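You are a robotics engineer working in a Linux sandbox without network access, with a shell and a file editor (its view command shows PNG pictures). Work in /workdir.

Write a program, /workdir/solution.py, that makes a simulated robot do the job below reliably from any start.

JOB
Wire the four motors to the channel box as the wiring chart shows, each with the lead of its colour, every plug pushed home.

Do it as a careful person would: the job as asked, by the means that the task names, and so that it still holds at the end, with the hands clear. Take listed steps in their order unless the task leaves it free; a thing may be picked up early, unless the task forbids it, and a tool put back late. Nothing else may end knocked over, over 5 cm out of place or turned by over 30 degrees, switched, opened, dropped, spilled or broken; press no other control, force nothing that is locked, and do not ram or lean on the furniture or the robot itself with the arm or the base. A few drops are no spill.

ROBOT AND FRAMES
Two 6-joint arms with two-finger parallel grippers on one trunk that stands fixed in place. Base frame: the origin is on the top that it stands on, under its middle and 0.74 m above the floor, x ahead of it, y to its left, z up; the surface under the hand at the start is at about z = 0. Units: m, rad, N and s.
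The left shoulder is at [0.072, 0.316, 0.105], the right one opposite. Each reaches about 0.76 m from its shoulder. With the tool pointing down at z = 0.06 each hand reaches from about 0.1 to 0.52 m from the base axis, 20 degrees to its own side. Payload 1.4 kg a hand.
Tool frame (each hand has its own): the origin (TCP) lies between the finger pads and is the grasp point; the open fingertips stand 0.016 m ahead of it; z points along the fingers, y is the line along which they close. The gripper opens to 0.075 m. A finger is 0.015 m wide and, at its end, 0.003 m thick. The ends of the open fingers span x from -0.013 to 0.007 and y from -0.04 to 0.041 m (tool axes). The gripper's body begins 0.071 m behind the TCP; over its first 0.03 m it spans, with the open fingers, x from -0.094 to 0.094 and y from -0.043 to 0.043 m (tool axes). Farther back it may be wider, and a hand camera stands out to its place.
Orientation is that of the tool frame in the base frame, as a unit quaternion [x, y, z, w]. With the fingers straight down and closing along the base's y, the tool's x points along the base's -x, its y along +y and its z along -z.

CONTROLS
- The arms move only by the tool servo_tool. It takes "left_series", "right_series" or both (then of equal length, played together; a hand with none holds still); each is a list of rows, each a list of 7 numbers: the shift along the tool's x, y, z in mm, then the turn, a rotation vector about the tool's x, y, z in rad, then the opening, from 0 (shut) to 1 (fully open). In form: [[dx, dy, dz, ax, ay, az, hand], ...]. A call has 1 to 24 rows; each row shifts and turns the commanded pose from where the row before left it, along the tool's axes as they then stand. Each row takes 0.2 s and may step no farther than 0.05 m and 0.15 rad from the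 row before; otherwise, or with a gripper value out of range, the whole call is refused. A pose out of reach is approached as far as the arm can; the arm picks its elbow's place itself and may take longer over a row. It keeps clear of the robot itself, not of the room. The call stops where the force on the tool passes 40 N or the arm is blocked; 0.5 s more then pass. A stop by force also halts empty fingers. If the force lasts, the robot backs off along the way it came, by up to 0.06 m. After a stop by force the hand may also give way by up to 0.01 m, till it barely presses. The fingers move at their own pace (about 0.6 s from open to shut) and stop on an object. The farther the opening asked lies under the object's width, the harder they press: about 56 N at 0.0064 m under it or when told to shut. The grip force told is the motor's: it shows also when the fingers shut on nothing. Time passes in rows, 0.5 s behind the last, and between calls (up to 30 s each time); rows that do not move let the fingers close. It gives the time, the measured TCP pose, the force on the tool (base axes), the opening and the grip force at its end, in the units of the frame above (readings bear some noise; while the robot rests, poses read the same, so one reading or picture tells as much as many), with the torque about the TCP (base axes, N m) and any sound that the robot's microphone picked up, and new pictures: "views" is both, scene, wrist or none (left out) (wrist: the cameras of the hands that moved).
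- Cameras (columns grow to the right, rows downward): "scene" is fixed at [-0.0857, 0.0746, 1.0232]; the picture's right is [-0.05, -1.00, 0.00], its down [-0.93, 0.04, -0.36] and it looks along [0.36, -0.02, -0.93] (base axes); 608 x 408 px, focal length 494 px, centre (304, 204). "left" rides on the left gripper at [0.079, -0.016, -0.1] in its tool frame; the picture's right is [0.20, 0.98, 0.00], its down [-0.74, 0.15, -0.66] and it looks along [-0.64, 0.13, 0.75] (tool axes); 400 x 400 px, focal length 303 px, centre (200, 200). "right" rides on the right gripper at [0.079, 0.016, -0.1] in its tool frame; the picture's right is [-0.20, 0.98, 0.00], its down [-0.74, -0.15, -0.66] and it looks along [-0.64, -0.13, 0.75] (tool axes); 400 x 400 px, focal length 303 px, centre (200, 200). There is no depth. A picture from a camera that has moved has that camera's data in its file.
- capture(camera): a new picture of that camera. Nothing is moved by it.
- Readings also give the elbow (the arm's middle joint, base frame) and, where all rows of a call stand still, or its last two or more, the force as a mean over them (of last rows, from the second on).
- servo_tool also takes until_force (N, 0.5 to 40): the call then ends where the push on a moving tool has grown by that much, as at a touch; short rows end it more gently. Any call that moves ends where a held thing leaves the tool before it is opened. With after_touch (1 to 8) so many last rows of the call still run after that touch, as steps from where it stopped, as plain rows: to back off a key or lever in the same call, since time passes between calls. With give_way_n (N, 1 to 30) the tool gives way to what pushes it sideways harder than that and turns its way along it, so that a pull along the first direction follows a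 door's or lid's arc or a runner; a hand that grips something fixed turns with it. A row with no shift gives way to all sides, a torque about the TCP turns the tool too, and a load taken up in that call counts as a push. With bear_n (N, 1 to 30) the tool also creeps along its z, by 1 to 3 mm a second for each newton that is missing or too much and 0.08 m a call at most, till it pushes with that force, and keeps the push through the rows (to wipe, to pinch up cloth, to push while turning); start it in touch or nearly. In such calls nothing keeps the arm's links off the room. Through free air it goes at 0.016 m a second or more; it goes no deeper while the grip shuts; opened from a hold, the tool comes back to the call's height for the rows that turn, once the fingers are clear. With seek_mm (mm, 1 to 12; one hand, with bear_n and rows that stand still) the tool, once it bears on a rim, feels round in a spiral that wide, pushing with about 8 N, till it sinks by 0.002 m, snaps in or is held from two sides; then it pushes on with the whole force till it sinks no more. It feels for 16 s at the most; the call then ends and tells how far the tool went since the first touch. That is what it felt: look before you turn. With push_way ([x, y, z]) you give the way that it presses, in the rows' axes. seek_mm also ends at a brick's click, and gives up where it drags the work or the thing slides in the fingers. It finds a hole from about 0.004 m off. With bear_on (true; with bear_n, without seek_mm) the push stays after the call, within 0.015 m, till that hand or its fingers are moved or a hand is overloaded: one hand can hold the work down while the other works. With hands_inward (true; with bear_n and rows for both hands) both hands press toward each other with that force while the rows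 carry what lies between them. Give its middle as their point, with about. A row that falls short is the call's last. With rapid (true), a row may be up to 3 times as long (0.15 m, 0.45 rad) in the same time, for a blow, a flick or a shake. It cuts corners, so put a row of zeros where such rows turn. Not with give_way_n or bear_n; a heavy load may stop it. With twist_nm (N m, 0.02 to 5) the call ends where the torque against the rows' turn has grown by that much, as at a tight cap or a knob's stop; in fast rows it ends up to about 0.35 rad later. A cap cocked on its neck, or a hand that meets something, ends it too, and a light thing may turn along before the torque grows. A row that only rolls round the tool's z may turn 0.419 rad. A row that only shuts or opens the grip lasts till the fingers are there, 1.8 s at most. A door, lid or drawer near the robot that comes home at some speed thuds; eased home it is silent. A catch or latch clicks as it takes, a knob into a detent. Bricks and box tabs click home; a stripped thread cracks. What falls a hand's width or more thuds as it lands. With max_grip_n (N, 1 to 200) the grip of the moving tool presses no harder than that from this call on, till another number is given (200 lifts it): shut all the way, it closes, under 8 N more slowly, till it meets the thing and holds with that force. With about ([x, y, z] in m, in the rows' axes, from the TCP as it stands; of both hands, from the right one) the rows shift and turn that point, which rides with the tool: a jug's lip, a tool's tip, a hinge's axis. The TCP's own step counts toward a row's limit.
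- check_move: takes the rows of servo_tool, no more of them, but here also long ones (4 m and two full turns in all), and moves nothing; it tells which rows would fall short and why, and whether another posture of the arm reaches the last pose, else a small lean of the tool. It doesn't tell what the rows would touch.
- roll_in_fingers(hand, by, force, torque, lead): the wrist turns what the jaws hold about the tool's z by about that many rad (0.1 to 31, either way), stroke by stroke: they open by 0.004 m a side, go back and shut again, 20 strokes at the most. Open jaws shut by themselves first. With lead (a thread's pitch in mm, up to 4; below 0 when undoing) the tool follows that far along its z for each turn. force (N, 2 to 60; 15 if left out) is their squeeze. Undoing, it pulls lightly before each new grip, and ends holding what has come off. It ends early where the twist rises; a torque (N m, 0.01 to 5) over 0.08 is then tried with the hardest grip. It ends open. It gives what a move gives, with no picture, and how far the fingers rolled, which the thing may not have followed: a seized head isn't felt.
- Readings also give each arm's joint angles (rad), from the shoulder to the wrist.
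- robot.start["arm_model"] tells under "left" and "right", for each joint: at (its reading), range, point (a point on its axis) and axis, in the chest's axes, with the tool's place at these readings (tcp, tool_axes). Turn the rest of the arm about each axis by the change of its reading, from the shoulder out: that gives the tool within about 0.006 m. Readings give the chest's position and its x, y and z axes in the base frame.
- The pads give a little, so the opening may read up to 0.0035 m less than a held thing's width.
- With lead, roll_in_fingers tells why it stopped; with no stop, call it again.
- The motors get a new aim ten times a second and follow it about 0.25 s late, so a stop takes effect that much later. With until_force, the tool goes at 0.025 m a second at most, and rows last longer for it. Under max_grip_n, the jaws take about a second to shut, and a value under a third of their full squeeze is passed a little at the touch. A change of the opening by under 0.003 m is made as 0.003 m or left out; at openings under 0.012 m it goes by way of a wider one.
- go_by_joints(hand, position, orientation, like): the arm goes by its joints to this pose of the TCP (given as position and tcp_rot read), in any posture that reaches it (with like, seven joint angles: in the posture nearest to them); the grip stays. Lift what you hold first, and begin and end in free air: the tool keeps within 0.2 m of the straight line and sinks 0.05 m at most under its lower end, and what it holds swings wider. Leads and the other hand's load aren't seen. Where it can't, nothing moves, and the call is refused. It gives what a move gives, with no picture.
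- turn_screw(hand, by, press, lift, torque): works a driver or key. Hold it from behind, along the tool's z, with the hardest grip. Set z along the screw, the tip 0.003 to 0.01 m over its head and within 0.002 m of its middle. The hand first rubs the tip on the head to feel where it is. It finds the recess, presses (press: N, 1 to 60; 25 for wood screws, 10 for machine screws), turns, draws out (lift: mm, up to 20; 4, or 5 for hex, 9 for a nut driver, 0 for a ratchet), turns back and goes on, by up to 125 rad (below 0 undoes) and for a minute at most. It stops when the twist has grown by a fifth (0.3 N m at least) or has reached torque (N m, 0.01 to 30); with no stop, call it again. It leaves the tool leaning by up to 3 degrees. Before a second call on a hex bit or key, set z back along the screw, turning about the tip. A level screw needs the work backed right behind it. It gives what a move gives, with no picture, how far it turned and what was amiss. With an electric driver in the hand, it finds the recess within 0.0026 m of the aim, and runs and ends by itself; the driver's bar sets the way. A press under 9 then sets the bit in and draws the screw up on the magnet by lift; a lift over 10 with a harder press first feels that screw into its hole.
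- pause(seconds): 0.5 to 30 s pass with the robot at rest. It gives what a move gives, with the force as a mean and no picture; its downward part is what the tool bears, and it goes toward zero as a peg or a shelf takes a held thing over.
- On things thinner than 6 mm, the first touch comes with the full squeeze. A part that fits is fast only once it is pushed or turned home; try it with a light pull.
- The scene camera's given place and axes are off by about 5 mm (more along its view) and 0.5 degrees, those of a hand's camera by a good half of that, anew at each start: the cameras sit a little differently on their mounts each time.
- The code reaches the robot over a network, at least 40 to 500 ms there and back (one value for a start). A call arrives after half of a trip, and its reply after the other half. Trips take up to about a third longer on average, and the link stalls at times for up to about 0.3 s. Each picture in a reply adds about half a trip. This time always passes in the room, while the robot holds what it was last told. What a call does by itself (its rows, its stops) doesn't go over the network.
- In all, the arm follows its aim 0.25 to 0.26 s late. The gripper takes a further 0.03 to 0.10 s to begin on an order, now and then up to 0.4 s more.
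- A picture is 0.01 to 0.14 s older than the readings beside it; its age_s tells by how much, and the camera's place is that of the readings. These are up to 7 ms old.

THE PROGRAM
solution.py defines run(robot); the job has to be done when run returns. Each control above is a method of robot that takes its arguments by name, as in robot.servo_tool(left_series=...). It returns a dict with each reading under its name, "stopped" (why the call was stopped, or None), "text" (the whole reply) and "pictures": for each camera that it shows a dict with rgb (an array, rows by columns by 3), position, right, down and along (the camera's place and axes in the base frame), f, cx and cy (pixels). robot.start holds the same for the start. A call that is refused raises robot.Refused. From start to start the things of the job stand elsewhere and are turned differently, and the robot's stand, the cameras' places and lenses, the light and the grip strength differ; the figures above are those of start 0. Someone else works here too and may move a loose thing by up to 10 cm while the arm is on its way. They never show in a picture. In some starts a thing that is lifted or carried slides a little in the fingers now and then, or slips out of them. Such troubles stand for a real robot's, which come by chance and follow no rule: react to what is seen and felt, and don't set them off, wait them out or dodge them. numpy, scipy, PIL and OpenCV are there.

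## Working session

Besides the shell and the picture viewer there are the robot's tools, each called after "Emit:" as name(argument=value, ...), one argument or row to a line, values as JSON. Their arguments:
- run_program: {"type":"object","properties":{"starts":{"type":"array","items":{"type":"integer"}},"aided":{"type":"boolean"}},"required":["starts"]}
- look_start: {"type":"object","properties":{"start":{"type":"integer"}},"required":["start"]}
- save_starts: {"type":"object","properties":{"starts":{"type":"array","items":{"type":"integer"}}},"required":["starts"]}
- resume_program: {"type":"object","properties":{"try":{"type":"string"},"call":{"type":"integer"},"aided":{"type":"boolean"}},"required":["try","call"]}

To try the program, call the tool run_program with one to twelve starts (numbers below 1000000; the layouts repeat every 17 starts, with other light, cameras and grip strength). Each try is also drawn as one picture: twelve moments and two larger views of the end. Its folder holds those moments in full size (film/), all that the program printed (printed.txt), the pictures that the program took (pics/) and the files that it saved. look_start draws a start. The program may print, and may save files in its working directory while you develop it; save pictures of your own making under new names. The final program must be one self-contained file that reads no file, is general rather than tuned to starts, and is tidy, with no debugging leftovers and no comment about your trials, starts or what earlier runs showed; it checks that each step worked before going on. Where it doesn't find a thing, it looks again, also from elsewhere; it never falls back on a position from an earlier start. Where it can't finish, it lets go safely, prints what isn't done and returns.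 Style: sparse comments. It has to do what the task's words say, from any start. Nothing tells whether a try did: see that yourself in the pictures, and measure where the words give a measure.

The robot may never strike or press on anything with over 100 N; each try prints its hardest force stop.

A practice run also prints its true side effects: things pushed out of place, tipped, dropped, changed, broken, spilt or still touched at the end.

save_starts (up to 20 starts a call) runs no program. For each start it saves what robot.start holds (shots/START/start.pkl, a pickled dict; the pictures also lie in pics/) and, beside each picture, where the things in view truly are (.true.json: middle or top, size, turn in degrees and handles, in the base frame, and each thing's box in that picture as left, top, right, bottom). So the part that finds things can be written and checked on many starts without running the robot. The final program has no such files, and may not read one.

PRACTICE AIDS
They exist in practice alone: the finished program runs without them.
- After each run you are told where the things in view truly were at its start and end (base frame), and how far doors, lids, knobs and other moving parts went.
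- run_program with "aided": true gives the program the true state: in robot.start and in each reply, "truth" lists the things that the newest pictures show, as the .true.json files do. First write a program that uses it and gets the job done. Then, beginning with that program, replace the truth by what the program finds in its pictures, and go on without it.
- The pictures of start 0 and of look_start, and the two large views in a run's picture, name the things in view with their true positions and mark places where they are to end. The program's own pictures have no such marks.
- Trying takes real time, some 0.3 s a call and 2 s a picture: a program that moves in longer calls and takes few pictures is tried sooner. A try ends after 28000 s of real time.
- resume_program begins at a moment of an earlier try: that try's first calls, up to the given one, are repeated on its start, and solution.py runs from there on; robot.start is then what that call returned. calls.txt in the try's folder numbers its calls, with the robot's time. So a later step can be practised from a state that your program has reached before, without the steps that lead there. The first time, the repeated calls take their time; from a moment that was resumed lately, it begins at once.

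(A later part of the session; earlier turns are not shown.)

```bash
cd /workdir; cat src/f_hand.py
```

```text
# ---------------------------------------------------------------- what a hand does

def grasp_pose(turn, pitch):
    """The tool's pose in a plug's frame, with the fingertips as low as the plug's underside."""
    height = 0.0167 * np.cos(pitch) + 0.0057 * np.sin(pitch) - Plug.HALF[2]
    return flat(0, 0, 0, turn) @ tool_pose((-0.025 * np.sin(pitch), 0, height), 0, pitch)


class Hand:
    # Turn, pitch and most twist of the hand on a plug. Only the first suits a socket; the others lay a plug elsewhere.
    STYLES = ((0, np.pi / 6, 0.3), (np.pi, np.pi / 6, 0.3), (0, 0.1, 0.6), (np.pi, 0.1, 0.6))
    GRASP = grasp_pose(*STYLES[0][:2])
    HALF_OPEN = 0.4
    FINGERTIPS = np.array([(0.0057, 0.016, 0.0166), (0.0057, -0.016, 0.0166)])
    SHAPE = np.vstack([*finger_parts(0.03), corners((-0.055, -0.058, -0.1), (0.03, 0.058, -0.071)),
                       corners((0.06, -0.035, -0.125), (0.1, 0.035, -0.08)), (0.11, 0, -0.13)])
    # Points of the left hand, each with the distance that the robot keeps between it and the arm's own upright axis.
    BULGES = np.array([(0.052, -0.022, -0.168, 0.073), (0.104, -0.014, -0.122, 0.062),
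                       (-0.003, 0.05, -0.045, 0.086), (-0.003, -0.05, -0.045, 0.086)])
    FIRM, SLID = (0.0025, 0.0002, 0.0005, 0.01, 0.04, 0.006), (0.005, 0.0002, 0.002, 0.01, 0.15, 0.006)
    STANDOFF, HANG = 0.0045, 0.43
    ASIDES = 0.0015 * np.array([(0, 0), (0, 0), (0, 0), (0, 1), (0, -1), (1, 0), (-1, 0), (0, 0)])
    PUSHES = (4, 7, 10, 13, 15, 17, 18, 19, 20, 21, 22)

    def __init__(self, arm, rig):
        self.arm, self.rig, self.camera = arm, rig, HandCamera(arm, arm.robot.start)
        self.side = np.sign(arm.kin.base[1])
        out = np.radians(40) * (self.side > 0)
        self.rest = tool_pose(arm.kin.base * [1, 1, 0] + apply(flat(0, 0, 0.18, out), (0.27, 0, 0)), out, 0.35)
        self.parked, self.calibrated, self.table = False, False, 0.002
        self.held, self.gripped, self.colour = None, None, None

    def clear(self, pose):
        """Whether the hand stays off the rig, the chart behind it and the robot's own feet."""
        points, (x, y, _) = apply(pose, self.SHAPE), self.arm.kin.base
        bulges = apply(pose, self.BULGES[:, :3] * [1, self.side, 1])
        if ((np.linalg.norm(bulges[:, :2] - (x, y), axis=1) < self.BULGES[:, 3]).any()
                or np.linalg.norm(points[:, :2], axis=1).min() < 0.06
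                or np.linalg.norm(points[:, :2] - (x, -y), axis=1).min() < 0.135):
            return False
        if not self.rig.known:
            return True
        x, y, z = apply(inverse(self.rig.pose), points).T
        on_rig = (abs(y) < 0.255) & ((x > -0.003) & (z < 0.058) | (x > 0.025) & (z < 0.1))
        return not (on_rig | (x > 0.08 + 0.3 * z)).any()

    def reaches(self, pose, margin=0.08):
        return self.clear(pose) and self.arm.kin.margin(self.arm.joints_for(pose)) > margin

    def grasp_for(self, plug, style=STYLES[0], margin=0.09):
        """A grasp of a lying plug that the arm reaches, or None. The closing fingers take out its twist."""
        turn, pitch, most = style
        for twist in sorted(np.arange(-most, most + 0.01, 0.15), key=abs):
            grasp = grasp_pose(turn + twist, pitch)
            if all(self.reaches(level(plug, height) @ grasp, margin) for height in (0, 0.045)):
                return grasp
        return None

    def can_grasp(self, plug, style=STYLES[0]):
        return self.grasp_for(plug, style) is not None

    def before(self, socket, gap, held=None, aside=(0, 0), roll=None):
        """The tool's pose that puts the held plug's tip this far before a socket."""
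        plug = self.rig.pose @ shifted(self.rig.seat(socket, roll), [Plug.HALF[0] - Plug.TIP[0] - gap, *aside])
        return plug @ (self.GRASP if held is None else inverse(held))

    def roll_for(self, socket):
        """The least lean toward its own side with which the hand reaches a socket, or None."""
        for roll in -self.side * np.arange(0, 0.5, 0.075):
            if all(self.reaches(shifted(self.before(socket, gap, roll=roll), height * UP), margin)
                   for gap, height, margin in ((-0.009, 0, 0.2), (-0.009, 0.035, 0.12), (0.03, 0.03, 0.09))):
                return roll
        return None

    def can_serve(self, socket):
        return self.roll_for(socket) is not None

    def stretch(self, socket):
        """How far a socket lies beyond the range in which the arm moves finely."""
        return max(0.0, np.linalg.norm(apply(self.rig.pose, self.rig.socket(socket)) - self.arm.kin.base) - 0.42)

    def aloft(self, place, height):
        """A pose high over a place, or a little inward of it, with the hand pointing outward; None if there is none."""
        out = place[:2] - self.arm.kin.base[:2]
        poses = (tool_pose((*(place[:2] - shift * out / np.linalg.norm(out)), height), np.arctan2(out[1], out[0]), pitch)
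                 for shift in (0, 0.04, -0.04, -0.08) for pitch in (0.5, 0.8, 1.1, 1.4))
        return next(filter(self.reaches, poses), None)

    def laying(self, place):
        """The tool's poses that set a hanging plug on the table and draw it straight to lie at place, or None."""
        stops = [self.aloft(apply(place, (along, 0, 0)), height) for along, height in ((0.08, self.HANG), (-0.22, 0.25))]
        return None if any(stop is None for stop in stops) else stops

    def leg(self, start, end, seed, step):
        """Joint readings from start to end, on a straight line or else by the joints; None if something is in the way."""
        arm, last = self.arm, self.arm.joints_for(end)
        paths = [arm.line(start, end, seed, step)]
        if arm.kin.margin(last) > 0.03:
            paths.append(list(np.linspace(seed, last, int(abs(last - seed).max() / (2.5 * step)) + 2)[1:]))
        for path in filter(None, paths):
            poses = [arm.kin.pose(q + arm.offset) for q in path[1:-1]]
            if all(self.clear(pose) and pose[2, 3] > min(start[2, 3], end[2, 3]) - 0.02 for pose in poses):
                return path
        return None

    def route(self, stops, step):
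        path = [self.arm.q]
        for start, end in zip(stops, stops[1:]):
            leg = [] if np.allclose(start, end) else self.leg(start, end, path[-1], step)
            if leg is None:
                return None
            path += leg
        return path[1:]

    def way_to(self, goal, height=0.1, step=0.035):
        """A route up, across and down, or None; if need be the hand turns or swings round further out."""
        arm, base = self.arm, self.arm.kin.base
        ends = [self.raised(pose, height) for pose in (arm.pose, goal)]
        detours = [[]]
        for share in (1, 0.5, 0):
            out = (ends[1] * share + ends[0] * (1 - share))[:3, 3] - base
            place = apply(flat(base[0], base[1], height + 0.01, np.arctan2(out[1], out[0])), (0.24, 0, 0))
            detours.append([frame(place, end[:3, :3]) for end in ends])
        wide, last = arm.joints_for(self.rest), arm.joints_for(goal)
        if last is not None:
            detours.append([arm.kin.pose(np.r_[q[0], wide[1:5], q[5]] + arm.offset) for q in (arm.q, last)])
        paths = (self.route([arm.pose, ends[0], *detour, ends[1], goal], step) for detour in detours)
        return next((path for path in paths if path is not None), None)

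    def gets_to(self, pose):
        return self.reaches(pose) and self.way_to(pose) is not None

    def travel(self, goal, height=0.1, step=0.035):
        arm, start, path = self.arm, self.arm.q, self.way_to(goal, height, step)
        if path is None:
            raise Setback("no free way was found")
        self.parked = False
        if path and not arm.follow(path):
            reached = np.linalg.norm(np.array(path) - arm.q, axis=1).argmin()
            arm.follow([start, *path[:reached]][::-1])
            raise Setback("the arm was stopped on its way")

    def raised(self, pose, height):
        """The pose lifted to a height, or as near to it as the arm can."""
        for rise in np.arange(height - pose[2, 3], 0, -0.015):
            if self.reaches(shifted(pose, rise * UP), 0.04):
                return shifted(pose, rise * UP)
        return pose

    def park(self):
        if self.parked:
            return
        arm = self.arm
        try:
            self.travel(self.rest, 0.13)
        except Setback:
            rest = arm.joints_for(self.rest)
            for turn in (0, 0.15, 0.3):
                up = arm.q + [turn * np.sign(rest[0] - arm.q[0]), -0.25, 0, 0, 0, 0]
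                if arm.follow([*np.linspace(arm.q, up, 5)[1:], *np.linspace(up, rest, 25)[1:]]):
                    break
            else:
                raise
        arm.anchor()
        self.parked = True

    def look_from(self, pose):
        self.arm.opening = 1.0
        self.travel(pose)
        return self.camera.look()

    def touch_down(self, goal):
        """Sinks till the hand is held up; True if that is by the table, whose height is then noted."""
        arm = self.arm
        arm.move(shifted(goal, 0.002 * UP), 0.005, learn=False)
        down, sunk = np.linalg.solve(arm.kin.jacobian(arm.q + arm.offset)[1], np.r_[-0.003 * UP, 0, 0, 0]), []
        for _ in range(9):
            height = arm.pose[2, 3]
            stopped = not arm.send([arm.aim + down])
            sunk.append(height - arm.pose[2, 3])
            note('touch', arm.pose[2, 3] * 1000, sunk[-1] * 1000)
            if stopped or (len(sunk) > 1 and sunk[-1] < 0.0006 and sum(sunk) < 0.003 * len(sunk) - 0.0035):
                touched = apply(arm.pose, self.FINGERTIPS)[:, 2].min()
                arm.send([arm.aim - down * (not stopped)], rest=0)
                if touched < 0.0095:
                    self.table = max(touched, -0.006)
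                return touched < 0.0095
        raise Setback("the table was not felt")

    def aim_at(self, colour, plug, errors, span, turns=(0,)):
        """Measures a lying plug anew: within the given errors, unless it clearly lies otherwise."""
        picture = self.camera.look()
        plug = shifted(plug, UP * (self.table - apply(plug, Plug.BODY)[:, 2].min()))
        near = plug_outline(picture, colour, plug, errors).search(span // 2, 12).refine((4, 3, 2, 2))
        far = fit_lying(picture, colour, [plug @ flat(0, 0, 0, turn) for turn in turns], span)
        fit = far if far.share > max(0.75, near.share + 0.12) else near
        note('aim', fit, colour, fit is far)
        if not is_plug(fit, colour, 0.47):
            raise Setback(f"the {colour} plug is not where it was")
        return fit.pose

    def straddle(self, colour, plug, grasp):
        """Sets the open fingers on the table on both sides of a plug; gives the plug's pose."""
        arm, trim = self.arm, np.zeros(3)
        arm.move(level(plug, 0.02) @ grasp, 0.01)
        plug = self.aim_at(colour, plug, (0.003, 0.003, 0.001, 0.1, 0.05, 0.12), 16)
        for attempt in range(4):
            goal = shifted(level(plug, self.table) @ grasp, trim)
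            if attempt:
                arm.move(shifted(arm.pose, 0.008 * UP), 0.005)
                arm.opening = self.HALF_OPEN
                arm.move(shifted(goal, 0.008 * UP), 0.005)
            landed = self.touch_down(goal)
            if landed:
                trim = np.clip(goal[:3, 3] - arm.pose[:3, 3], -0.006, 0.006) * [0.7, 0.7, 0]
            else:
                # A finger stands on a neighbouring plug: sweep that aside.
                note('sweep')
                arm.set_opening(0.8)
            plug = self.aim_at(colour, plug, (0.004, 0.003, 0.0005, 0.1, 0.04, 0.1), 14)
            miss = inverse(level(plug)) @ arm.pose @ inverse(grasp)
            note('miss', self.table * 1000, miss[:3, 3] * 1000, np.degrees(bearing(miss)), np.degrees(heading(grasp)))
            if landed and abs(miss[0, 3]) < 0.0035 and abs(miss[1, 3]) < 0.005 and abs(bearing(miss)) < 0.2:
                return plug
        raise Setback(f"the fingers could not be set around the {colour} plug")

    def pick(self, colour, plug, style):
        self.arm.opening, grasp = self.HALF_OPEN, self.grasp_for(plug, style)
        for _ in range(3):
            self.travel(level(plug, 0.04) @ grasp)
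            expected, plug = plug, self.aim_at(colour, plug, Plug.LYING, 30, (0, np.pi))
            grasp = self.grasp_for(plug, style, 0.06)
            if grasp is None:
                raise Setback(f"the {colour} plug lies out of this hand's reach")
            if expected[:3, 0] @ plug[:3, 0] > 0.8:
                return self.grip(colour, self.straddle(colour, plug, grasp))
        raise Setback(f"the {colour} plug is not seen clearly")

    def grip(self, colour, plug):
        arm = self.arm
        held = inverse(arm.pose) @ plug
        arm.shut()
        if arm.gap > 0.0128:
            # A cord beside the plug was caught too: grip above it.
            arm.set_opening(self.HALF_OPEN)
            arm.move(shifted(arm.pose, 0.0045 * UP), 0.003)
            held = inverse(arm.pose) @ plug
            arm.shut()
        note('gap', arm.gap * 1000)
        if not self.grips():
            self.let_go()
            raise Setback(f"the fingers did not close on the {colour} plug")
        along, across = held[:3, 0] * [1, 0, 1] / np.hypot(held[0, 0], held[2, 0]), [0, np.sign(held[1, 1]), 0]
        self.colour = colour
        self.held = self.gripped = frame(held[:3, 3] * [1, 0, 1], np.transpose([along, across, np.cross(along, across)]))

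    def grips(self):
        return 0.009 < self.arm.gap < 0.0128

    def check_grip(self):
        if not self.grips():
            raise Setback(f"the {self.colour} plug slipped out")

    def haul(self, path):
        """Takes the held plug along a route bit by bit, and back again if a cord holds the hand."""
        if path is None:
            raise Setback("no free way was found")
        arm, passed, loads = self.arm, [self.arm.q], []
        for q in path:
            free = arm.follow([q], rest=0)
            loads.append(arm.load(q))
            note('haul', arm.pose[:3, 3] * 1000, np.linalg.norm((arm.kin.pose(q + arm.offset) - arm.pose)[:3, 3]) * 1000, loads[-1], arm.reply[arm.hand + '_force'], (arm.q - q) * 1000)
            self.check_grip()
            if not free or np.linalg.norm(loads[-1]) > 7.5:
                arm.follow(passed[::-1])
                raise Setback(f"a cord holds the {self.colour} plug back")
            passed.append(q)

    def carry(self, goal):
        self.haul(self.way_to(goal, 0.07, 0.025))

    def lay_out(self, places):
        """Lifts the whole lead clear of the others by the held plug and lays its other plug down; tells at which place."""
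        start = self.arm.pose
        for place in places:
            stops = [start, self.raised(start, 0.12), self.aloft(start[:3, 3], self.HANG), *self.laying(place)]
            path = self.route([stop for stop in stops if stop is not None], 0.03)
            if path:
                note('place', place[:2, 3] * 1000, np.degrees(bearing(place)))
                self.haul(path)
                return place
        return None

    def put_down(self, plug):
        goal = level(plug) @ inverse(self.held)
        goal = shifted(goal, UP * (self.table - apply(goal, self.FINGERTIPS)[:, 2].min()))
        self.carry(shifted(goal, 0.015 * UP))
        self.touch_down(goal)
        self.let_go()

    def tug(self, stops):
        """Pinches a lying cord with the tool at the first stop and takes it to the others in turn."""
        arm = self.arm
        arm.opening = self.HALF_OPEN
        self.travel(shifted(stops[0], 0.03 * UP))
        self.touch_down(shifted(stops[0], self.table * UP))
        try:
            arm.shut()
            for stop in stops:
                note('tug', arm.gap * 1000)
                if not 0.0005 < arm.gap < 0.0045:
                    raise Setback("the fingers did not keep hold of the cord")
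                arm.move(shifted(stop, 0.012 * UP), 0.01)
        finally:
            self.let_go()

    def let_go(self):
        arm = self.arm
        arm.set_opening(self.HALF_OPEN)
        self.held = None
        inward = (arm.kin.base - arm.pose[:3, 3]) * [0.02, 0.02, 0]
        for k in range(3):
            path = arm.line(arm.pose, shifted(arm.pose, 0.035 * UP + k * inward), arm.q, 0.012)
            if path and arm.follow(path):
                return

    def measure_plug(self, picture):
        """Corrects where the plug sits in the fingers."""
        view = copy.copy(picture)
        for colour in COLOURS:
            if colour not in ("black", self.colour):
                view.free = view.free * (1 - cv2.dilate(colour_mask(picture, colour).astype(np.uint8), disc(2)))
        if self.colour == "black":
            holes = [cone((0, Rig.SOCKET_RADIUS)) + self.rig.socket(name) for name in Rig.SOCKETS]
            view.cover(inverse(picture.pose) @ self.rig.pose, holes, 2)
        expected = picture.pose @ inverse(self.camera.mount) @ self.gripped
        firm = plug_outline(view, self.colour, expected, self.FIRM, 1.5).refine((3, 2, 2))
        slid = plug_outline(view, self.colour, expected, self.SLID, 1.5).search(14, 24).refine((4, 3, 2, 2))
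        note('held', firm, self.colour)
        note('slid', slid, self.colour)
        if slid.share > max(0.8, firm.share + 0.15) and slid.seen > 0.7 * firm.seen:
            self.held = self.gripped = self.camera.mount @ slid.place(slid.x)
        elif firm.share > 0.55 and firm.seen > 20:
            self.held = self.camera.mount @ firm.place(firm.x)

    def sight(self, span=8):
        """Measures the held plug and the rig in one picture; gives what the arm's own pose then lacks."""
        picture = self.camera.look()
        self.check_grip()
        rig_view = copy.copy(picture)
        rig_view.cover(inverse(self.camera.mount) @ self.held, Plug.PARTS, 4)
        if not self.rig.measure(self.arm, rig_view, span, 8, 0.45):
            self.rig.lost = True
            raise Setback("the rig is not where it was")
        picture.pose = rig_view.pose
        self.measure_plug(picture)
        return picture.pose @ inverse(self.arm.pose @ self.camera.mount)

    def run_up(self, goal, trim, beyond=0.0):
        """Backs off and comes up to the goal in one go, so that no joint sticks; gives the joints' miss."""
        arm, end = self.arm, self.arm.joints_for(goal)
        if arm.kin.margin(end) < 0.02:
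            raise Setback(f"the {self.colour} plug sits askew in the fingers")
        forward = np.linalg.solve(arm.kin.jacobian(end + arm.offset)[1], np.r_[self.rig.pose[:3, 0], 0, 0, 0])
        side = np.where(forward > 0, 1, -1)
        run = side * np.maximum(abs(forward) * 0.011, 0.7 * Arm.FRICTION)
        lead = side * (arm.band[1] - arm.band[0]) / 2
        start, last = end + arm.band.mean(0) - run, end + arm.band.mean(0) + lead + trim
        back = np.where(side * (arm.q - end + run) > 0, -lead, lead)
        aims = [start + back, start + back, start + lead + trim, last - forward * 0.004, last]
        if not arm.send(aims + [last + forward * beyond] * (beyond > 0)):
            raise Setback("the arm was stopped")
        return end - arm.q

    def tip_error(self, socket, aside, lack):
        """From the held plug's tip to where it is aimed on the socket's mouth, in the rig's axes."""
        tip = apply(inverse(self.rig.pose) @ lack @ self.arm.pose @ self.held, Plug.TIP)
        return self.rig.socket(socket) + [0, *aside] - tip

    def line_up(self, socket, aside, lack):
        """Practises the last stretch till the plug's tip arrives on the socket's axis, then sets it in."""
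        trim, errors = np.zeros(6), []
        for attempt in range(7):
            miss = self.run_up(inverse(lack) @ self.before(socket, self.STANDOFF, self.held, aside), trim)
            trim += np.clip(miss, -0.015, 0.015) * 0.7 / (1 + 0.2 * attempt)
            if attempt == 0:
                lack = self.sight()
            note('line', self.tip_error(socket, aside, lack) * 1000)
            errors.append(self.tip_error(socket, aside, lack)[1:])
            if attempt and np.linalg.norm(errors[-1]) < 0.0005 + 0.0001 * attempt:
                break
            if attempt > 3 and np.linalg.norm(np.mean(errors[-3:], 0)) > 0.004:
                raise Setback(f"a cord holds the {self.colour} plug back")
        self.run_up(inverse(lack) @ self.before(socket, self.STANDOFF, self.held, aside), trim, self.STANDOFF + 0.003)
        note('set', self.tip_error(socket, aside, lack) * 1000)
        return max(0, self.tip_error(socket, aside, lack)[0] + 0.003)

    def push(self, lead=0.0, insist=False, sense=1):
        """Pushes straight on with rising force, from an aim that is lead ahead, or pulls; True once the catch is heard."""
        arm, way = self.arm, sense * self.rig.pose[:3, 0]
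        J = arm.kin.jacobian(arm.q + arm.offset)[1]
        forward, per_newton = np.linalg.solve(J, np.r_[way, 0, 0, 0]), way @ J[:3] / arm.STIFFNESS
        base, origin, heard = arm.aim - forward * lead, arm.pose[:3, 3], len(arm.sounds)
        force, depths = 2, [0.0]

        def press(forces):
            free = arm.send([base + forward * depths[-1] + per_newton * f for f in forces], rest=1)
            depths.append((arm.pose[:3, 3] - origin) @ way)
            return free

        def caught():
            return any(("snap" if sense > 0 else "pop") in sound for sound in arm.sounds[heard:])

        for goal in self.PUSHES:
            free, force = press(np.linspace(force, goal, 3)[1:]), goal
            note('push', force, depths[-1] * 1000, ((arm.pose[:3, 3] - origin) @ self.rig.pose[:3, 1:3]) * 1000)
            beside_hole = force >= 13 and depths[-1] - depths[1] < 0.00032 * force
            rig_slides = force >= 17 and depths[-1] - depths[-2] > 0.0028
            if caught() or not free or rig_slides or (beside_hole and not insist):
                break
        if free:
            press(np.linspace(force, 0, 5)[1:])
        self.rig.doubt(*((0.004, 0.015) if rig_slides and not caught() else (0.001, 0.003)))
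        return caught()

    def back_off(self):
        self.arm.move(shifted(self.arm.pose, -0.026 * self.rig.pose[:3, 0]), 0.004)

    def insert(self, socket):
        """Puts the held plug home and lets go; False, with the plug still held, if it does not go in."""
        arm = self.arm
        self.rig.rolls[socket] = self.roll_for(socket) or 0.0
        note('roll', self.rig.rolls[socket])
        self.carry(shifted(self.before(socket, 0.022, self.held), 0.025 * UP))
        lack = self.sight(20)
        for attempt, aside in enumerate(self.ASIDES):
            if not self.reaches(inverse(lack) @ self.before(socket, -0.008, self.held), 0.04):
                raise Setback(f"the {self.colour} plug sits askew in the fingers")
            near = inverse(lack) @ self.before(socket, 0.01, self.held, aside)
            arm.move(frame([*near[:2, 3], max(near[2, 3], arm.pose[2, 3])], near[:3, :3]), 0.008, rest=0)
            arm.move(near, 0.008)
            home = self.push(self.line_up(socket, aside, lack), insist=attempt == 1)
            note('result', socket, aside * 1000, home, self)
            if home:
                self.rig.taken.add(socket)
                self.let_go()
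                return True
            self.back_off()
            lack = self.sight()
        return False

    def press_home(self, colour, socket, out):
        """Pushes home a plug that stands out of its socket; False if something is in its way and it was drawn out instead."""
        plug = self.rig.pose @ self.rig.seat(socket) @ frame((-out, 0, 0))
        self.arm.opening = self.HALF_OPEN
        self.travel(shifted(plug @ self.GRASP, 0.035 * UP))
        for height in (0.02, 0.0):
            picture = self.camera.look()
            lack = np.eye(4)
            if self.rig.measure(self.arm, picture, 12, 8, 0.45):
                lack = picture.pose @ inverse(self.arm.pose @ self.camera.mount)
            self.arm.move(inverse(lack) @ shifted(plug @ self.GRASP, height * UP), 0.005)
        self.grip(colour, inverse(lack) @ plug)
        note('pressed', colour)
        if self.push(insist=True) or not self.push(insist=True, sense=-1):
            self.let_go()
            return True
        self.rig.taken.remove(socket)
        self.back_off()
        return False
```

```bash
cd /workdir; cat src/c_vision.py src/d_rig.py
```

```text
# ---------------------------------------------------------------- pictures and outlines

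def camera_pose(data):
    axes = np.transpose([data["right"], data["down"], data["along"]])
    return frame(data["position"], Rotation.from_matrix(axes).as_matrix())


def nudged(T, x):
    """T shifted by x[:3] and turned about its own origin by x[3:]."""
    return frame(T[:3, 3] + x[:3], rot(x[3:]) @ T[:3, :3])


def corners(low, high):
    return np.array([(x, y, z) for x in (low[0], high[0]) for y in (low[1], high[1]) for z in (low[2], high[2])])


def sample(image, uv):
    return map_coordinates(image, [uv[..., 1], uv[..., 0]], order=1, mode="nearest")


def disc(radius):
    return cv2.getStructuringElement(cv2.MORPH_ELLIPSE, (2 * radius + 1, 2 * radius + 1))


def finger_parts(gap):
    """Convex pieces of the two fingers, in the tool frame."""
    knee = [(5.7, 0, -10.7), (5.7, 7.4, -10.7), (-15, 0, 5.6)]
    tip = knee + [(5.7, 0, 16), (5.7, 2.7, 16), (-5.1, 0, 16)]
    shank = knee + [(5.7, 25.1, -53), (5.7, 25.1, -72), (5.7, 0, -72), (-51, 0, -47.5)]
    return [(np.array(part) * 1e-3 + [0, gap / 2, 0]) * [1, side, 1] for side in (1, -1) for part in (tip, shank)]


class Picture:
    def __init__(self, data, pose=None):
        rgb = cv2.GaussianBlur(data["rgb"].astype(np.float32), (0, 0), 0.6)
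        self.grey = rgb.mean(2)
        lit = (self.grey > np.percentile(self.grey, 45)) & (rgb.max(2) < 250)
        self.rgb = rgb / np.median(rgb[lit] / self.grey[lit, None], 0)
        self.f, self.centre = data["f"], np.array([data["cx"], data["cy"]]) - 0.5
        self.pose = camera_pose(data) if pose is None else pose
        self.free = np.ones(self.grey.shape, np.float32)

    def pixels(self, points):
        """Pixels of points given in the camera's frame."""
        return points[..., :2] / np.maximum(points[..., 2:], 0.01) * self.f + self.centre

    def project(self, points):
        return self.pixels(apply(inverse(self.pose), points))

    def on_plane(self, uv, z):
        rays = np.c_[(uv - self.centre) / self.f, np.ones(len(uv))] @ self.pose[:3, :3].T
        return self.pose[:3, 3] + rays * (z - self.pose[2, 3]) / np.minimum(rays[:, 2:], -0.02)

    def shows(self, uv):
        inside = (uv > 2).all(-1) & (uv < np.array(self.grey.shape[::-1]) - 3).all(-1)
        return inside & (sample(self.free, uv) > 0.9)

    def area(self, T, parts, margin):
        """The pixels of convex parts; T leads from their frame to the camera's."""
        mask = np.zeros(self.grey.shape, np.uint8)
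        for part in parts:
            hull = cv2.convexHull(np.round(self.pixels(apply(T, part)) * 8).astype(np.int32))
            cv2.fillConvexPoly(mask, hull, 1, shift=3)
        return cv2.dilate(mask, disc(margin)) > 0

    def cover(self, T, parts, margin=2):
        self.free = self.free * ~self.area(T, parts, margin)

    def chroma(self, colour):
        k = ("red", "green", "blue").index(colour)
        return self.rgb[..., k] - np.delete(self.rgb, k, 2).max(2)

    def tint(self, colour):
        """How strongly each pixel leans to red, green or blue, whatever its brightness."""
        return self.chroma(colour) / (self.rgb.max(2) + 12)

    def silhouette(self, T, parts, spacing):
        """Points on the outline of convex parts, with its outward normals in the picture."""
        corner_uv = [self.pixels(apply(T, part)).astype(np.float32) for part in parts]
        hulls = [cv2.convexHull(uv, returnPoints=False)[:, 0] for uv in corner_uv]
        points, normals = [], []
        for part, uv, hull in zip(parts, corner_uv, hulls):
            others = [other[order] for other, order in zip(corner_uv, hulls) if other is not uv]
            for i, j in zip(hull, np.roll(hull, -1)):
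                along = uv[j] - uv[i]
                length = np.linalg.norm(along)
                if length < 1.5:
                    continue
                normal, count = np.array([along[1], -along[0]]) / length, int(length / spacing) + 1
                for t in (np.arange(count) + 0.5) / count:
                    outside = (uv[i] + along * t + normal * 1.5).tolist()
                    if all(cv2.pointPolygonTest(other, outside, False) < 0 for other in others):
                        points.append(part[i] + (part[j] - part[i]) * t)
                        normals.append(normal)
        return np.reshape(points, (-1, 3)), np.reshape(normals, (-1, 2))


class OutlineFit:
    """Fits a model's edges to a picture.

    place(x) leads from the model's frame to the camera's, and x has the covariance spread.
    marks(T) gives points on the model's edges, the ways in which image rises there, and their errors in pixels.
    All edges may lie up to about BLOOM pixels toward their dark or bright side.
    """
    BLOOM = 0.3

    def __init__(self, picture, image, place, marks, spread, least_rise):
        self.picture, self.image, self.place, self.marks = picture, image, place, marks
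        self.spread, self.least_rise = spread, least_rise
        self.x = np.zeros(len(spread))

    @property
    def pose(self):
        return self.picture.pose @ self.place(self.x)

    def lay(self, x):
        T = self.place(x)
        points, normals, errors = self.marks(T)
        return points, self.picture.pixels(apply(T, points)), normals, errors

    def slopes(self, points, uv):
        moved = [self.picture.pixels(apply(self.place(self.x + step), points)) for step in 1e-5 * np.eye(len(self.x))]
        return (np.stack(moved, -1) - uv[..., None]) / 1e-5

    def search(self, span, trials):
        """Finds a first guess by sliding a number of likely outlines over the picture."""
        smooth = cv2.GaussianBlur(self.image, (0, 0), 1.5)
        gy, gx = np.gradient(smooth)
        rises = [np.pad(np.clip((gx * np.cos(a) + gy * np.sin(a)) / self.least_rise, -1, 1) * self.picture.free, span)
                 for a in np.arange(12) * np.pi / 6]
        random, best, size = np.random.default_rng(0), -np.inf, 2 * span + 1
        for trial in range(trials):
            x = random.multivariate_normal(np.zeros(len(self.x)), self.spread) * (trial > 0)
            if trial > 0.6 * trials:
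                x = 0.95 * self.x + 0.3 * x
            points, uv, normals, _ = self.lay(x)
            inside = (uv > 0).all(1) & (uv < np.array(self.image.shape[::-1]) - 1).all(1)
            ways = np.round(np.arctan2(normals[:, 1], normals[:, 0]) * 6 / np.pi).astype(int) % 12
            score = np.zeros((size, size), np.float32)
            for (u, v), way in zip(np.round(uv[inside]).astype(int), ways[inside]):
                score += rises[way][v:v + size, u:u + size]
            if inside.any() and score.max() / len(uv) > best:
                best, self.x = score.max() / len(uv), x
                found = points[inside], uv[inside], np.array(np.unravel_index(score.argmax(), score.shape)[::-1]) - span
        if best > -np.inf:
            for _ in range(3):
                uv = self.picture.pixels(apply(self.place(self.x), found[0]))
                J = self.slopes(found[0], uv).reshape(-1, len(self.x))
                weight = np.linalg.inv(self.spread) * len(uv)
                miss = (found[1] + found[2] - uv).ravel()
                self.x = self.x + np.linalg.solve(J.T @ J + weight, J.T @ miss - weight @ self.x)
        return self

    def edges(self, uv, normals, reach):
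        steps = np.arange(-reach - 2, reach + 2.01, 0.25)
        line = uv[:, None] + normals[:, None] * steps[:, None]
        values, clear = sample(self.image, line), self.picture.shows(line)
        rise, steps = (values[:, 8:] - values[:, :-8]) * (clear[:, 8:] & clear[:, :-8]), steps[4:-4]
        peak = (rise * (1 - 0.3 * (steps / reach) ** 2) * (abs(steps) <= reach)).argmax(1)
        top = rise[np.arange(len(uv)), peak]
        weight = np.maximum(rise - 0.6 * top[:, None], 0) * (abs(steps - steps[peak, None]) <= 2)
        return (weight * steps).sum(1) / (weight.sum(1) + 1e-9), top > self.least_rise

    def refine(self, reaches):
        """Afterwards seen counts the marks in view, and share tells how many of them lie on an edge."""
        prior = block_diag(np.linalg.inv(self.spread), self.BLOOM ** -2)
        for reach in reaches:
            points, uv, normals, errors = self.lay(self.x)
            shown = self.picture.shows(uv + 1.5 * normals) & self.picture.shows(uv - 1.5 * normals)
            points, uv, normals, errors = points[shown], uv[shown], normals[shown], errors[shown]
            offsets, found = self.edges(uv, normals, reach)
            J, step = np.c_[(self.slopes(points, uv) * normals[..., None]).sum(1), np.ones(len(uv))], np.zeros(len(prior))
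            for _ in range(6):
                miss = (offsets - J @ step) / np.maximum(errors, reach / 3)
                weight = found / np.maximum(errors, reach / 4) ** 2 / (1 + miss ** 2)
                normal = J.T @ (weight[:, None] * J) + prior
                step = np.linalg.solve(normal, J.T @ (weight * offsets) - prior[:, :-1] @ self.x)
            self.x = self.x + step[:-1]
        self.points, self.misses, self.bloom = points, np.where(found, offsets - J @ step, np.inf), step[-1]
        self.seen, self.remaining = len(points), np.linalg.inv(normal)[:-1, :-1]
        self.share = (abs(self.misses) < 0.7 + errors / 2).sum() / max(self.seen, 1)
        return self


class HandCamera:
    """The camera of an arm, with its place on the hand measured from the outline of the fingers."""
    RAIL = corners((-0.05, -0.1, -0.08), (0.012, 0.1, -0.066))

    def __init__(self, arm, start):
        self.arm = arm
        self.mount = inverse(arm.read_pose) @ camera_pose(start["pictures"][arm.hand])
        self.spread = np.diag([0.004] * 3 + [0.004] * 3) ** 2
        self.sightings = 0

    def measure_mount(self, picture):
        def marks(T):
            points, normals = picture.silhouette(T, finger_parts(self.arm.gap), 5)
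            low = points[:, 2] > -0.04
            return points[low], normals[low], np.full(low.sum(), 0.7)

        fit = OutlineFit(picture, np.sqrt(picture.grey), lambda x: inverse(nudged(self.mount, x)), marks,
                         self.spread, 0.4)
        fit = fit.refine((3, 2, 2)) if self.sightings else fit.search(24, 12).refine((6, 4, 3, 2, 2))
        if fit.share > 0.7:
            self.mount, self.spread = nudged(self.mount, fit.x), fit.remaining + 1e-8 * np.eye(6)
            self.sightings += 1

    def look(self):
        self.arm.send([], rest=1, views="wrist")
        picture = Picture(self.arm.reply["pictures"][self.arm.hand])
        if self.sightings < 3 and self.arm.gap > 0.06:
            self.measure_mount(picture)
        picture.pose = self.arm.pose @ self.mount
        picture.cover(inverse(self.mount), finger_parts(self.arm.gap) + [self.RAIL], 1 if self.sightings else 12)
        return picture


# ---------------------------------------------------------------- the rig

class Rig:
    """Keeps the rig's pose and the offsets of the arms' joint readings, both measured from pictures of the rig.

    The rig's frame has its origin on the table under the middle of the socket face, with x into the sockets.
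    """
    SOCKETS = {"FAN": 0.205, "LEFT": 0.13, "1": 0.06, "2": 0.02, "3": -0.02, "4": -0.06, "RIGHT": -0.13, "WINCH": -0.205}
    SOCKET_HEIGHT, SOCKET_RADIUS = 0.028, 0.003
    PLATE = np.array([(0.0007, -0.245, 0.0002), (0.085, 0.245, 0.012)])
    BOXES = np.array([[(0.0007, y - 0.0297, 0.0135), (0.07, y + 0.0297, 0.0465)] for y in (0.205, 0.13, -0.13, -0.205)]
                     + [[(0.0007, -0.0857, 0.0138), (0.074, 0.0857, 0.0545)]])
    JOINT_ERRORS = np.radians([0.8, 0.8, 0.8, 2.5, 2.5, 2.5])
    VIEW_ERRORS = np.array([0.001] * 3 + [0.006] * 3)

    def __init__(self, arms):
        self.arms, self.place, self.taken = arms, np.zeros(3), set()
        self.known, self.lost, self.rolls = False, True, dict.fromkeys(self.SOCKETS, 0.0)
        self.spread = np.diag(np.r_[self.JOINT_ERRORS, self.JOINT_ERRORS, 0, 0, 0]) ** 2
        self.edges = self.list_edges()

    @property
    def pose(self):
        return flat(self.place[0], self.place[1], 0, self.place[2])

    def socket(self, name):
        return np.array([0, self.SOCKETS[name], self.SOCKET_HEIGHT])

    def seat(self, name, roll=None):
        """The pose of a plug that is home in a socket."""
        return frame(self.socket(name) - [Plug.HALF[0], 0, 0], rot([self.rolls[name] if roll is None else roll, 0, 0]))

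    def list_edges(self):
        """Rows of point, direction, brighter side, error in pixels and socket number."""
        rows = []

        def edge(a, b, bright, error):
            a, b = np.array(a), np.array(b)
            count = int(np.linalg.norm(b - a) / 0.009) + 1
            rows.extend([*(a + (b - a) * t), *(b - a), *bright, error, -1] for t in np.arange(1, count + 1) / (count + 1))

        for (front, right, low), (back, left, top) in self.BOXES:
            edge((front, right, low), (front, left, low), UP, 1.5)
            edge((front, right, top), (front, left, top), UP, 0.7)
            for y, inward in ((right, 1), (left, -1)):
                edge((front, y, low), (front, y, top), (0, inward, 0), 1.5)
                edge((front, y, top), (back, y, top), (0, inward, 0), 1.2)
        (front, right, low), (_, left, top) = self.PLATE
        edge((front, right, low), (front, left, low), -UP, 0.9)
        for y in (right, left):
            edge((front, y, low), (front, y, top), (0, y, 0), 1.5)
        for k, name in enumerate(self.SOCKETS):
            for a in np.arange(10) * np.pi / 5:
                out = np.array([0, np.cos(a), np.sin(a)])
                rows.append([*(self.socket(name) + out * self.SOCKET_RADIUS), 0, -out[2], out[1], *out, 0.5, k])
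        return np.array(rows)

    def marks(self, picture, T):
        taken = [k for k, name in enumerate(self.SOCKETS) if name in self.taken]
        rows = self.edges[~np.isin(self.edges[:, 10], taken)]
        sight = inverse(T)[:3, 3] - rows[:, :3] + 1e-9
        entry = (self.BOXES[:, None] + [[0.001], [-0.001]] - rows[None, :, None, :3]) / sight[None, :, None]
        near, far = entry.min(2).max(2), entry.max(2).min(2)
        rows = rows[~((near < far) & (far > 0)).any(0) & (apply(T, rows[:, :3])[:, 2] > 0.04)]
        uv, along, bright = (picture.pixels(apply(T, rows[:, :3] + 1e-4 * way)) for way in (0, rows[:, 3:6], rows[:, 6:9]))
        normals = (along - uv)[:, ::-1] * [1, -1]
        normals *= (np.sign(((bright - uv) * normals).sum(1)) / (np.linalg.norm(normals, axis=1) + 1e-12))[:, None]
        return rows[:, :3], normals, rows[:, 9]

    def doubt(self, shift, turn):
        self.spread[12:, 12:] += np.diag([shift, shift, turn]) ** 2

    def match(self, arm, picture, span, trials):
        """Fits the rig's edges; also tells how the view depends on the joint offsets and on the rig's place."""
        eye, expected, rig = picture.pose[:3, 3], picture.pose, self.pose
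        for name in self.taken:
            picture.cover(inverse(expected) @ rig @ self.seat(name), Plug.PARTS, 4)
        _, points, axes = arm.kin.chain(arm.q + arm.offset)
        first, H = 6 * HANDS.index(arm.hand), np.zeros((6, 15))
        H[:, first:first + 6] = np.vstack([np.cross(axes, eye - points).T, axes.T])
        H[:2, 12:14] = -np.eye(2)
        H[:, 14] = -np.r_[np.cross(UP, eye - rig[:3, 3]), UP]
        fit = OutlineFit(picture, np.sqrt(picture.grey), lambda x: inverse(nudged(expected, x)) @ rig,
                         lambda T: self.marks(picture, T), H @ self.spread @ H.T + np.diag(self.VIEW_ERRORS ** 2), 0.3)
        if span:
            fit.search(span, trials)
        fit.refine((6, 4, 3, 2, 2))
        on_sockets = np.hypot(fit.points[:, 0], fit.points[:, 2] - self.SOCKET_HEIGHT) < 1.01 * self.SOCKET_RADIUS
        if fit.seen < 30 or (on_sockets.sum() > 5 and np.median(abs(fit.misses[on_sockets])) > 1.5):
            fit.share = 0
        return fit, H

    def accept(self, picture, fit, H):
        gain = self.spread @ H.T @ np.linalg.inv(fit.spread)
        change = gain @ fit.x
        self.spread = self.spread - gain @ (fit.spread - fit.remaining) @ gain.T
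        for k, hand in enumerate(HANDS):
            self.arms[hand].offset = self.arms[hand].offset + change[6 * k:6 * k + 6]
        self.place = self.place + change[12:]
        picture.pose, self.known, self.lost = self.pose @ inverse(fit.place(fit.x)), True, False

    def measure(self, arm, picture, span=0, trials=1, least=0.55):
        """Corrects the picture's pose, the rig's and the arm's offsets; False if the rig is not where expected."""
        fit, H = self.match(arm, picture, span, trials)
        note('rig', fit)
        if fit.share >= least:
            self.accept(picture, fit, H)
        return fit.share >= least

    def guesses(self, picture):
        """Where the rig may stand, judged by patches with the pale green of the channel box."""
        tint = picture.tint("green")
        pale = (tint > 0.08) & (tint < 0.33) & (picture.grey > 0.5 * np.median(picture.grey)) & (picture.free > 0)
        pale = cv2.morphologyEx(pale.astype(np.uint8), cv2.MORPH_OPEN, disc(2))
        count, labels = cv2.connectedComponents(cv2.morphologyEx(pale, cv2.MORPH_CLOSE, disc(2)))
        found = []
        for k in range(1, count):
            points = picture.on_plane(np.argwhere(labels == k)[:, ::-1], 0.016)
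            front, aside = np.percentile(points[:, 0], 4), np.median(points[points[:, 0] <= np.median(points[:, 0]), 1])
            if len(points) > 100 and 0.2 < front < 0.55 and abs(aside) < 0.5:
                found.append((len(points), front, aside))
        return [np.array([x, y, 0.0]) for _, x, y in sorted(found, reverse=True)]

    def find(self, arm, picture):
        """Looks for the rig anywhere in the picture."""
        before, matches = (self.place, self.spread.copy()), []
        self.spread[12:], self.spread[:, 12:] = 0, 0
        self.doubt(0.02, 0.05)
        for guess in self.guesses(picture)[:1]:
            for aside in (0, 0.03, -0.03, 0.06, -0.06):
                self.place = guess + [0, aside, 0]
                matches.append((self.place, *self.match(arm, picture, 30, 30)))
        if not any(fit.share > 0.72 and fit.seen > 100 for _, fit, _ in matches):
            self.place, self.spread = before
            return False
        self.place, fit, H = max(matches, key=lambda match: match[1].share * match[1].seen ** 0.5)
        self.accept(picture, fit, H)
        return True
```

```bash
cd /workdir; cat src/e_plug.py src/dev.py; cat res.py; cat lg.sh; cat st.py
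```

```text
# ---------------------------------------------------------------- plugs and the chart

COLOURS = ("red", "black", "green", "blue")


def cone(*rings):
    turns = np.arange(12) * np.pi / 6
    return np.array([(x, radius * np.cos(a), radius * np.sin(a)) for x, radius in rings for a in turns])


class Plug:
    """A plug's frame lies in the middle of its body, with x toward the pin."""
    HALF = np.array([0.0126, 0.0058, 0.0058])
    TIP = np.array([0.0215, 0, 0])
    BODY = np.vstack([corners(-half, half) for half in HALF - 0.0012 * (1 - np.eye(3))])
    PARTS = [BODY, cone((-0.0126, 0.004), (-0.0238, 0.0024)), cone((-0.0238, 0.0019), (-0.036, 0.0019))]
    LYING = (0.004, 0.004, 0.002, 0.15, 0.07, 0.2)


def bearing(plug):
    return np.arctan2(plug[1, 0], plug[0, 0])


def level(plug, table=0.0):
    return flat(plug[0, 3], plug[1, 3], table + Plug.HALF[2], bearing(plug))


def colour_mask(picture, colour):
    if colour != "black":
        return (picture.tint(colour) > 0.24) & (picture.free > 0)
    around = cv2.morphologyEx(picture.grey, cv2.MORPH_CLOSE, np.ones((61, 61), np.uint8))
    return (picture.grey < 0.58 * around) & (np.ptp(picture.rgb, axis=2) < 0.3 * picture.grey + 6) & (picture.free > 0)


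def plug_outline(picture, colour, pose, errors, spacing=2.5):
    """Prepares the fit of a plug that is expected at pose, with errors along and about its own axes."""
    def marks(T):
        points, normals = picture.silhouette(T, Plug.PARTS, spacing)
        firm = points[:, 0] > -0.035
        return points[firm], -normals[firm], np.where(points[firm, 0] < -0.024, 2.5, 0.6)

    if colour == "black":
        image = -4 * np.log(picture.rgb.max(2) + 5)
    else:
        image = picture.chroma(colour) / 15
    expected = inverse(picture.pose) @ pose
    return OutlineFit(picture, image, lambda x: expected @ frame(x[:3], rot(x[3:])), marks, np.diag(errors) ** 2, 0.45)


def fit_lying(picture, colour, poses, span):
    """The best fit of a lying plug near one of the poses; its cord may have rolled it."""
    fits = [(plug_outline(picture, colour, level(pose) @ frame(R=rot([roll, 0, 0])), Plug.LYING)
             .search(span, 12).refine((5, 3, 2, 2)), abs(roll)) for pose in poses for roll in (0, 0.52, -0.52)]
    return max(fits, key=lambda entry: entry[0].share - 0.1 * entry[1])[0]


def is_plug(fit, colour, least):
    """Whether at least this share of a fit lies on edges, and its body is in view and of the colour."""
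    picture, T = fit.picture, fit.place(fit.x)
    return (fit.share > least and fit.seen > 22 and picture.shows(picture.pixels(apply(T, Plug.BODY))).mean() > least
            and colour_mask(picture, colour)[picture.area(T, [Plug.BODY], 0)].mean() > 0.45)


def find_plugs(picture, colour, wanted):
    """Poses of the plugs of one colour that lie on the table, at points for which wanted is true."""
    mask = colour_mask(picture, colour)
    points = picture.on_plane(np.argwhere(mask)[:, ::-1], Plug.HALF[2])
    ranges = apply(inverse(picture.pose), points)[:, 2]
    radii = cv2.distanceTransform(mask.astype(np.uint8), cv2.DIST_L2, 5)[mask] * ranges / picture.f
    left, found = (radii > 0.0042) & (ranges < 0.42) & wanted(points), []
    while left.any():
        k = np.argmax(radii * left)
        left &= np.linalg.norm(points - points[k], axis=1) > max(0.014, 2 * radii[k])
        if radii[k] > 0.012:
            continue
        span = int(0.012 * picture.f / ranges[k])
        rough = [plug_outline(picture, colour, flat(*points[k], yaw), (0.003, 0.003, 1e-4, 1e-3, 1e-3, 1.0)).search(span, 30)
                 for yaw in (0, np.pi)]
        fit = fit_lying(picture, colour, [fit.pose @ flat(0, 0, 0, turn) for fit in rough for turn in (0, np.pi)], span // 2)
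        note('plugfit', fit, colour)
        if is_plug(fit, colour, 0.73) and wanted(fit.pose[None, :3, 3])[0]:
            left &= np.linalg.norm(apply(inverse(fit.pose), points) / [2, 1, 1], axis=1) > 0.012
            if all(np.linalg.norm(fit.pose[:3, 3] - other[:3, 3]) > 0.01 for other in found):
                found.append(fit.pose)
    return found


def trace_cord(picture, colour, plug):
    """Poses along the cord behind a lying plug, with x toward the plug."""
    points = picture.on_plane(np.argwhere(colour_mask(picture, colour))[:, ::-1], 0.004)
    poses = [plug @ frame((-0.025, 0, 0))]
    for _ in range(10):
        x, y, _ = apply(inverse(poses[-1]), points).T
        onward = (abs(np.hypot(x, y) - 0.015) < 0.002) & (x < -0.011)
        if onward.sum() < 3:
            break
        x, y = np.median(x[onward]), np.median(y[onward])
        poses.append(poses[-1] @ flat(x, y, 0, np.arctan2(-y, -x)))
    return poses[1:]


def clutter(picture, plugs=(), colours=COLOURS):
    """Points of the table that leads cover, apart from the given plugs, and the area of each."""
    mask = np.any([colour_mask(picture, colour) for colour in colours], 0)
    for plug in plugs:
        mask &= ~picture.area(inverse(picture.pose) @ plug, Plug.PARTS, 3)
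    points = picture.on_plane(np.argwhere(mask)[:, ::-1], 0.004)
    return points, (apply(inverse(picture.pose), points)[:, 2] / picture.f) ** 2


def crowding(plug, points, areas):
    """How much lies where the fingers would go, in lengths of cord."""
    x, y, _ = apply(inverse(plug), points).T
    return areas[(abs(x) < 0.018) & (abs(y) < 0.02)].sum() / 0.004


def read_chart(picture):
    """The two sockets of each colour, from the row of eight dots at which the chart's wires end; else None."""
    darkest = picture.rgb.min(2)
    ink = (darkest < 0.62 * cv2.morphologyEx(darkest, cv2.MORPH_CLOSE, disc(9))) & (picture.free > 0)
    fine = cv2.resize(ink.astype(np.float32), None, fx=2, fy=2, interpolation=cv2.INTER_CUBIC) > 0.5
    thickness = cv2.distanceTransform(fine.astype(np.uint8), cv2.DIST_L2, 5) / 2
    tints = {colour: picture.tint(colour) for colour in COLOURS if colour != "black"}
    for radius in np.arange(4.4, 2.3, -0.2):
        dots = cv2.connectedComponentsWithStats((thickness > radius).astype(np.uint8))[3][1:] / 2 - 0.25
        dots = dots[np.argsort(-dots @ picture.pose[1, :2])]
        for first, last in itertools.combinations(range(len(dots)), 2):
            along, between = dots[last] - dots[first], dots[first:last + 1]
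            row = between[abs((between - dots[first]) @ [along[1], -along[0]]) < 2 * np.linalg.norm(along)]
            if len(row) != len(Rig.SOCKETS):
                continue
            wiring = {colour: [] for colour in COLOURS}
            for name, dot in zip(Rig.SOCKETS, row):
                strength, colour = max((sample(tint, dot[None])[0], colour) for colour, tint in tints.items())
                wiring[colour if strength > 0.16 else "black"].append(name)
            if all(sorted(name.isdigit() for name in ends) == [False, True] for ends in wiring.values()):
                return wiring
    return None


import pickle, time, traceback
np.set_printoptions(suppress=True,linewidth=200,precision=1)
OUT=open('out.txt','w'); LOG=open('replies.txt','w'); FITS=[]; STATE={'n':0,'t':0,'truth':[]}
def fmt(x):
    if isinstance(x,np.ndarray): return '['+' '.join('%.1f'%v if abs(x).max()>0.6 else '%.3f'%v for v in x.ravel())+']'
    if isinstance(x,(float,np.floating)): return '%.4g'%x
    return str(x)
def note(tag,*a):
    a=list(a)
    if a and isinstance(a[0],OutlineFit):
        f=a[0]; T=f.place(f.x); p=f.picture
        FITS.append(dict(tag=tag,call=STATE['n'],id=id(p),data=p.data,free=np.packbits(p.free>0),pose=p.pose.copy(),T=T,uv=p.pixels(apply(T,f.points)),misses=f.misses,share=f.share,info=a[1:],x=f.x,T0=f.place(0*f.x),truth=STATE['truth']))
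        a[0]='#%d share %.2f seen %d bloom %.2f x %s %s'%(len(FITS)-1,f.share,f.seen,f.bloom,f.x[:3]*1000,np.degrees(f.x[3:]))
        if tag in('plugfit','aim'): a.append((p.pose@T)[:3,3]*1000)
    if tag=='result':
        h=a.pop()
        if a[2]:
            keep=h.held,h.gripped,h.rig.place,h.rig.spread,[A.offset for A in h.rig.arms.values()]
            try:
                lack=h.sight(); S=inverse(lack@h.arm.pose)@h.rig.pose@h.rig.seat(a[0]); P=inverse(S)@keep[0]; Q=inverse(S)@h.held
                a+=['err',h.colour,h.arm.hand,apply(P,Plug.TIP)*1000-Plug.TIP*1000,np.degrees(rotvec(P[:3,:3])),'seated',Q[:3,3]*1000]; FITS[-1].update(seat=inverse(h.camera.mount)@S,mount=h.camera.mount,gripped=keep[1])
            except Setback: pass
            h.held,h.gripped=keep[:2]
        G=inverse(h.GRASP); D=inverse(G)@h.held; a+=['held',D[:3,3]*1000,np.degrees(rotvec(D[:3,:3]))]
    print('%d %.0f'%(STATE['n'],STATE['t']),tag,*[fmt(x) for x in a],file=OUT,flush=True)
_pi=Picture.__init__
def _init(self,data,pose=None): _pi(self,data,pose); self.data=data
Picture.__init__=_init
class Spy:
    def __init__(s,r): s.r=r; s.start=r.start; s.Refused=r.Refused
    def __getattr__(s,k):
        def f(**a):
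            o=getattr(s.r,k)(**a); STATE['n']+=1; STATE['t']=o.get('clock',STATE['t'])
            if o.get('truth'): STATE['truth']=o['truth']
            LOG.write('--- %d %s %s\n%s\n'%(STATE['n'],k,{x:(len(y) if isinstance(y,list) else y) for x,y in a.items()},o.get('text'))); LOG.flush()
            if o.get('stopped'): note('STOP',o['stopped'])
            if 'out of reach' in o.get('text',''): note('STOP',[l for l in o['text'].split('\n') if 'out of reach' in l])
            if o.get('heard'): note('HEARD',o['heard'])
            return o
        return f
_send=Arm.send
def _s(self,*a,**k):
    r=_send(self,*a,**k); LOG.write('LAG %d %s q %s lag %s\n'%(STATE['n'],self.hand,np.round(self.q,2).tolist(),np.round((self.aim-self.q)*1000).tolist())); return r
Arm.send=_s
_run=run
def run(robot):
    try: _run(Spy(robot))
    except Exception: note('CRASH',traceback.format_exc()); print('crash')
    finally: pickle.dump(FITS,open('fits.pkl','wb'))
import sys,pickle,os,numpy as np
S=pickle.load(open('shots/%s/start.pkl'%sys.argv[1],'rb')); taken=sys.argv[2].split(',') if sys.argv[2]!='all' else 'FAN LEFT 1 2 3 4 RIGHT WINCH'.split()
os.system('sh mk.sh')
def plain(x): return {k:plain(v) for k,v in x.items()} if isinstance(x,dict) else np.array(x).tolist()
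open('solution.py','a').write('''
_r2=run
def run(robot):
    pics={h:robot.capture(camera=h)['pictures'][h] for h in HANDS}
    class R:
        Refused=robot.Refused; start=dict(robot.pause(seconds=0.5),pictures=pics,arm_model=%r); start['chest position']=%r
        def __getattr__(s,k): return getattr(robot,k)
    _ji=Job.__init__
    def ji(self,r): _ji(self,r); self.rig.taken=set(%r)
    Job.__init__=ji
    _r2(R())
'''%(plain(S['arm_model']),plain(S['chest position']),taken))
for d in runs/$1*; do echo "== $d"; grep -E -A${3:-0} --no-group-separator " (${2:-do|SETBACK|STOP|CRASH|inspect|pressed|HEARD pop|result [^ ]+ [^ ]+ [^ ]+ False})" $d/out.txt | cut -c1-${W:-130} | head -${N:-40}; done
import glob,sys,re
for p in sys.argv[1:]:
  for d in sorted(glob.glob('runs/%s*'%p)):
    try: L=open(d+'/out.txt').read().split('\n')
    except: continue
    s=int(d.split('start')[1]); seq=[]
    for l in L:
        w=l.split()
        if len(w)<3: continue
        if w[2]=='do': seq.append((w[3][:3]+w[4][:1] if w[3]!='tug' else 'TUG')+('~' if ' to ' in l else ''))
        elif w[2]=='SETBACK': seq.append('!')
        elif w[2]=='HEARD' and 'pop' in l: seq.append('POP')
        elif w[2]=='CRASH': seq.append('CRASH')
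        elif w[2]=='STOP': seq.append('STOP')
        elif w[2]=='pressed': seq.append('press')
        elif w[2]=='result' and w[6 if w[5].endswith(']') else 5]=='False': seq.append('x')
    pr=[l for l in open(d+'/printed.txt').read().split('\n') if l.startswith(('All','Not'))]
    print(d[5:8],s,'L%d'%(s%17),L[-2].split()[1]+'s',' '.join(seq)[:150],'|',(pr or ['?'])[-1][:40])
```

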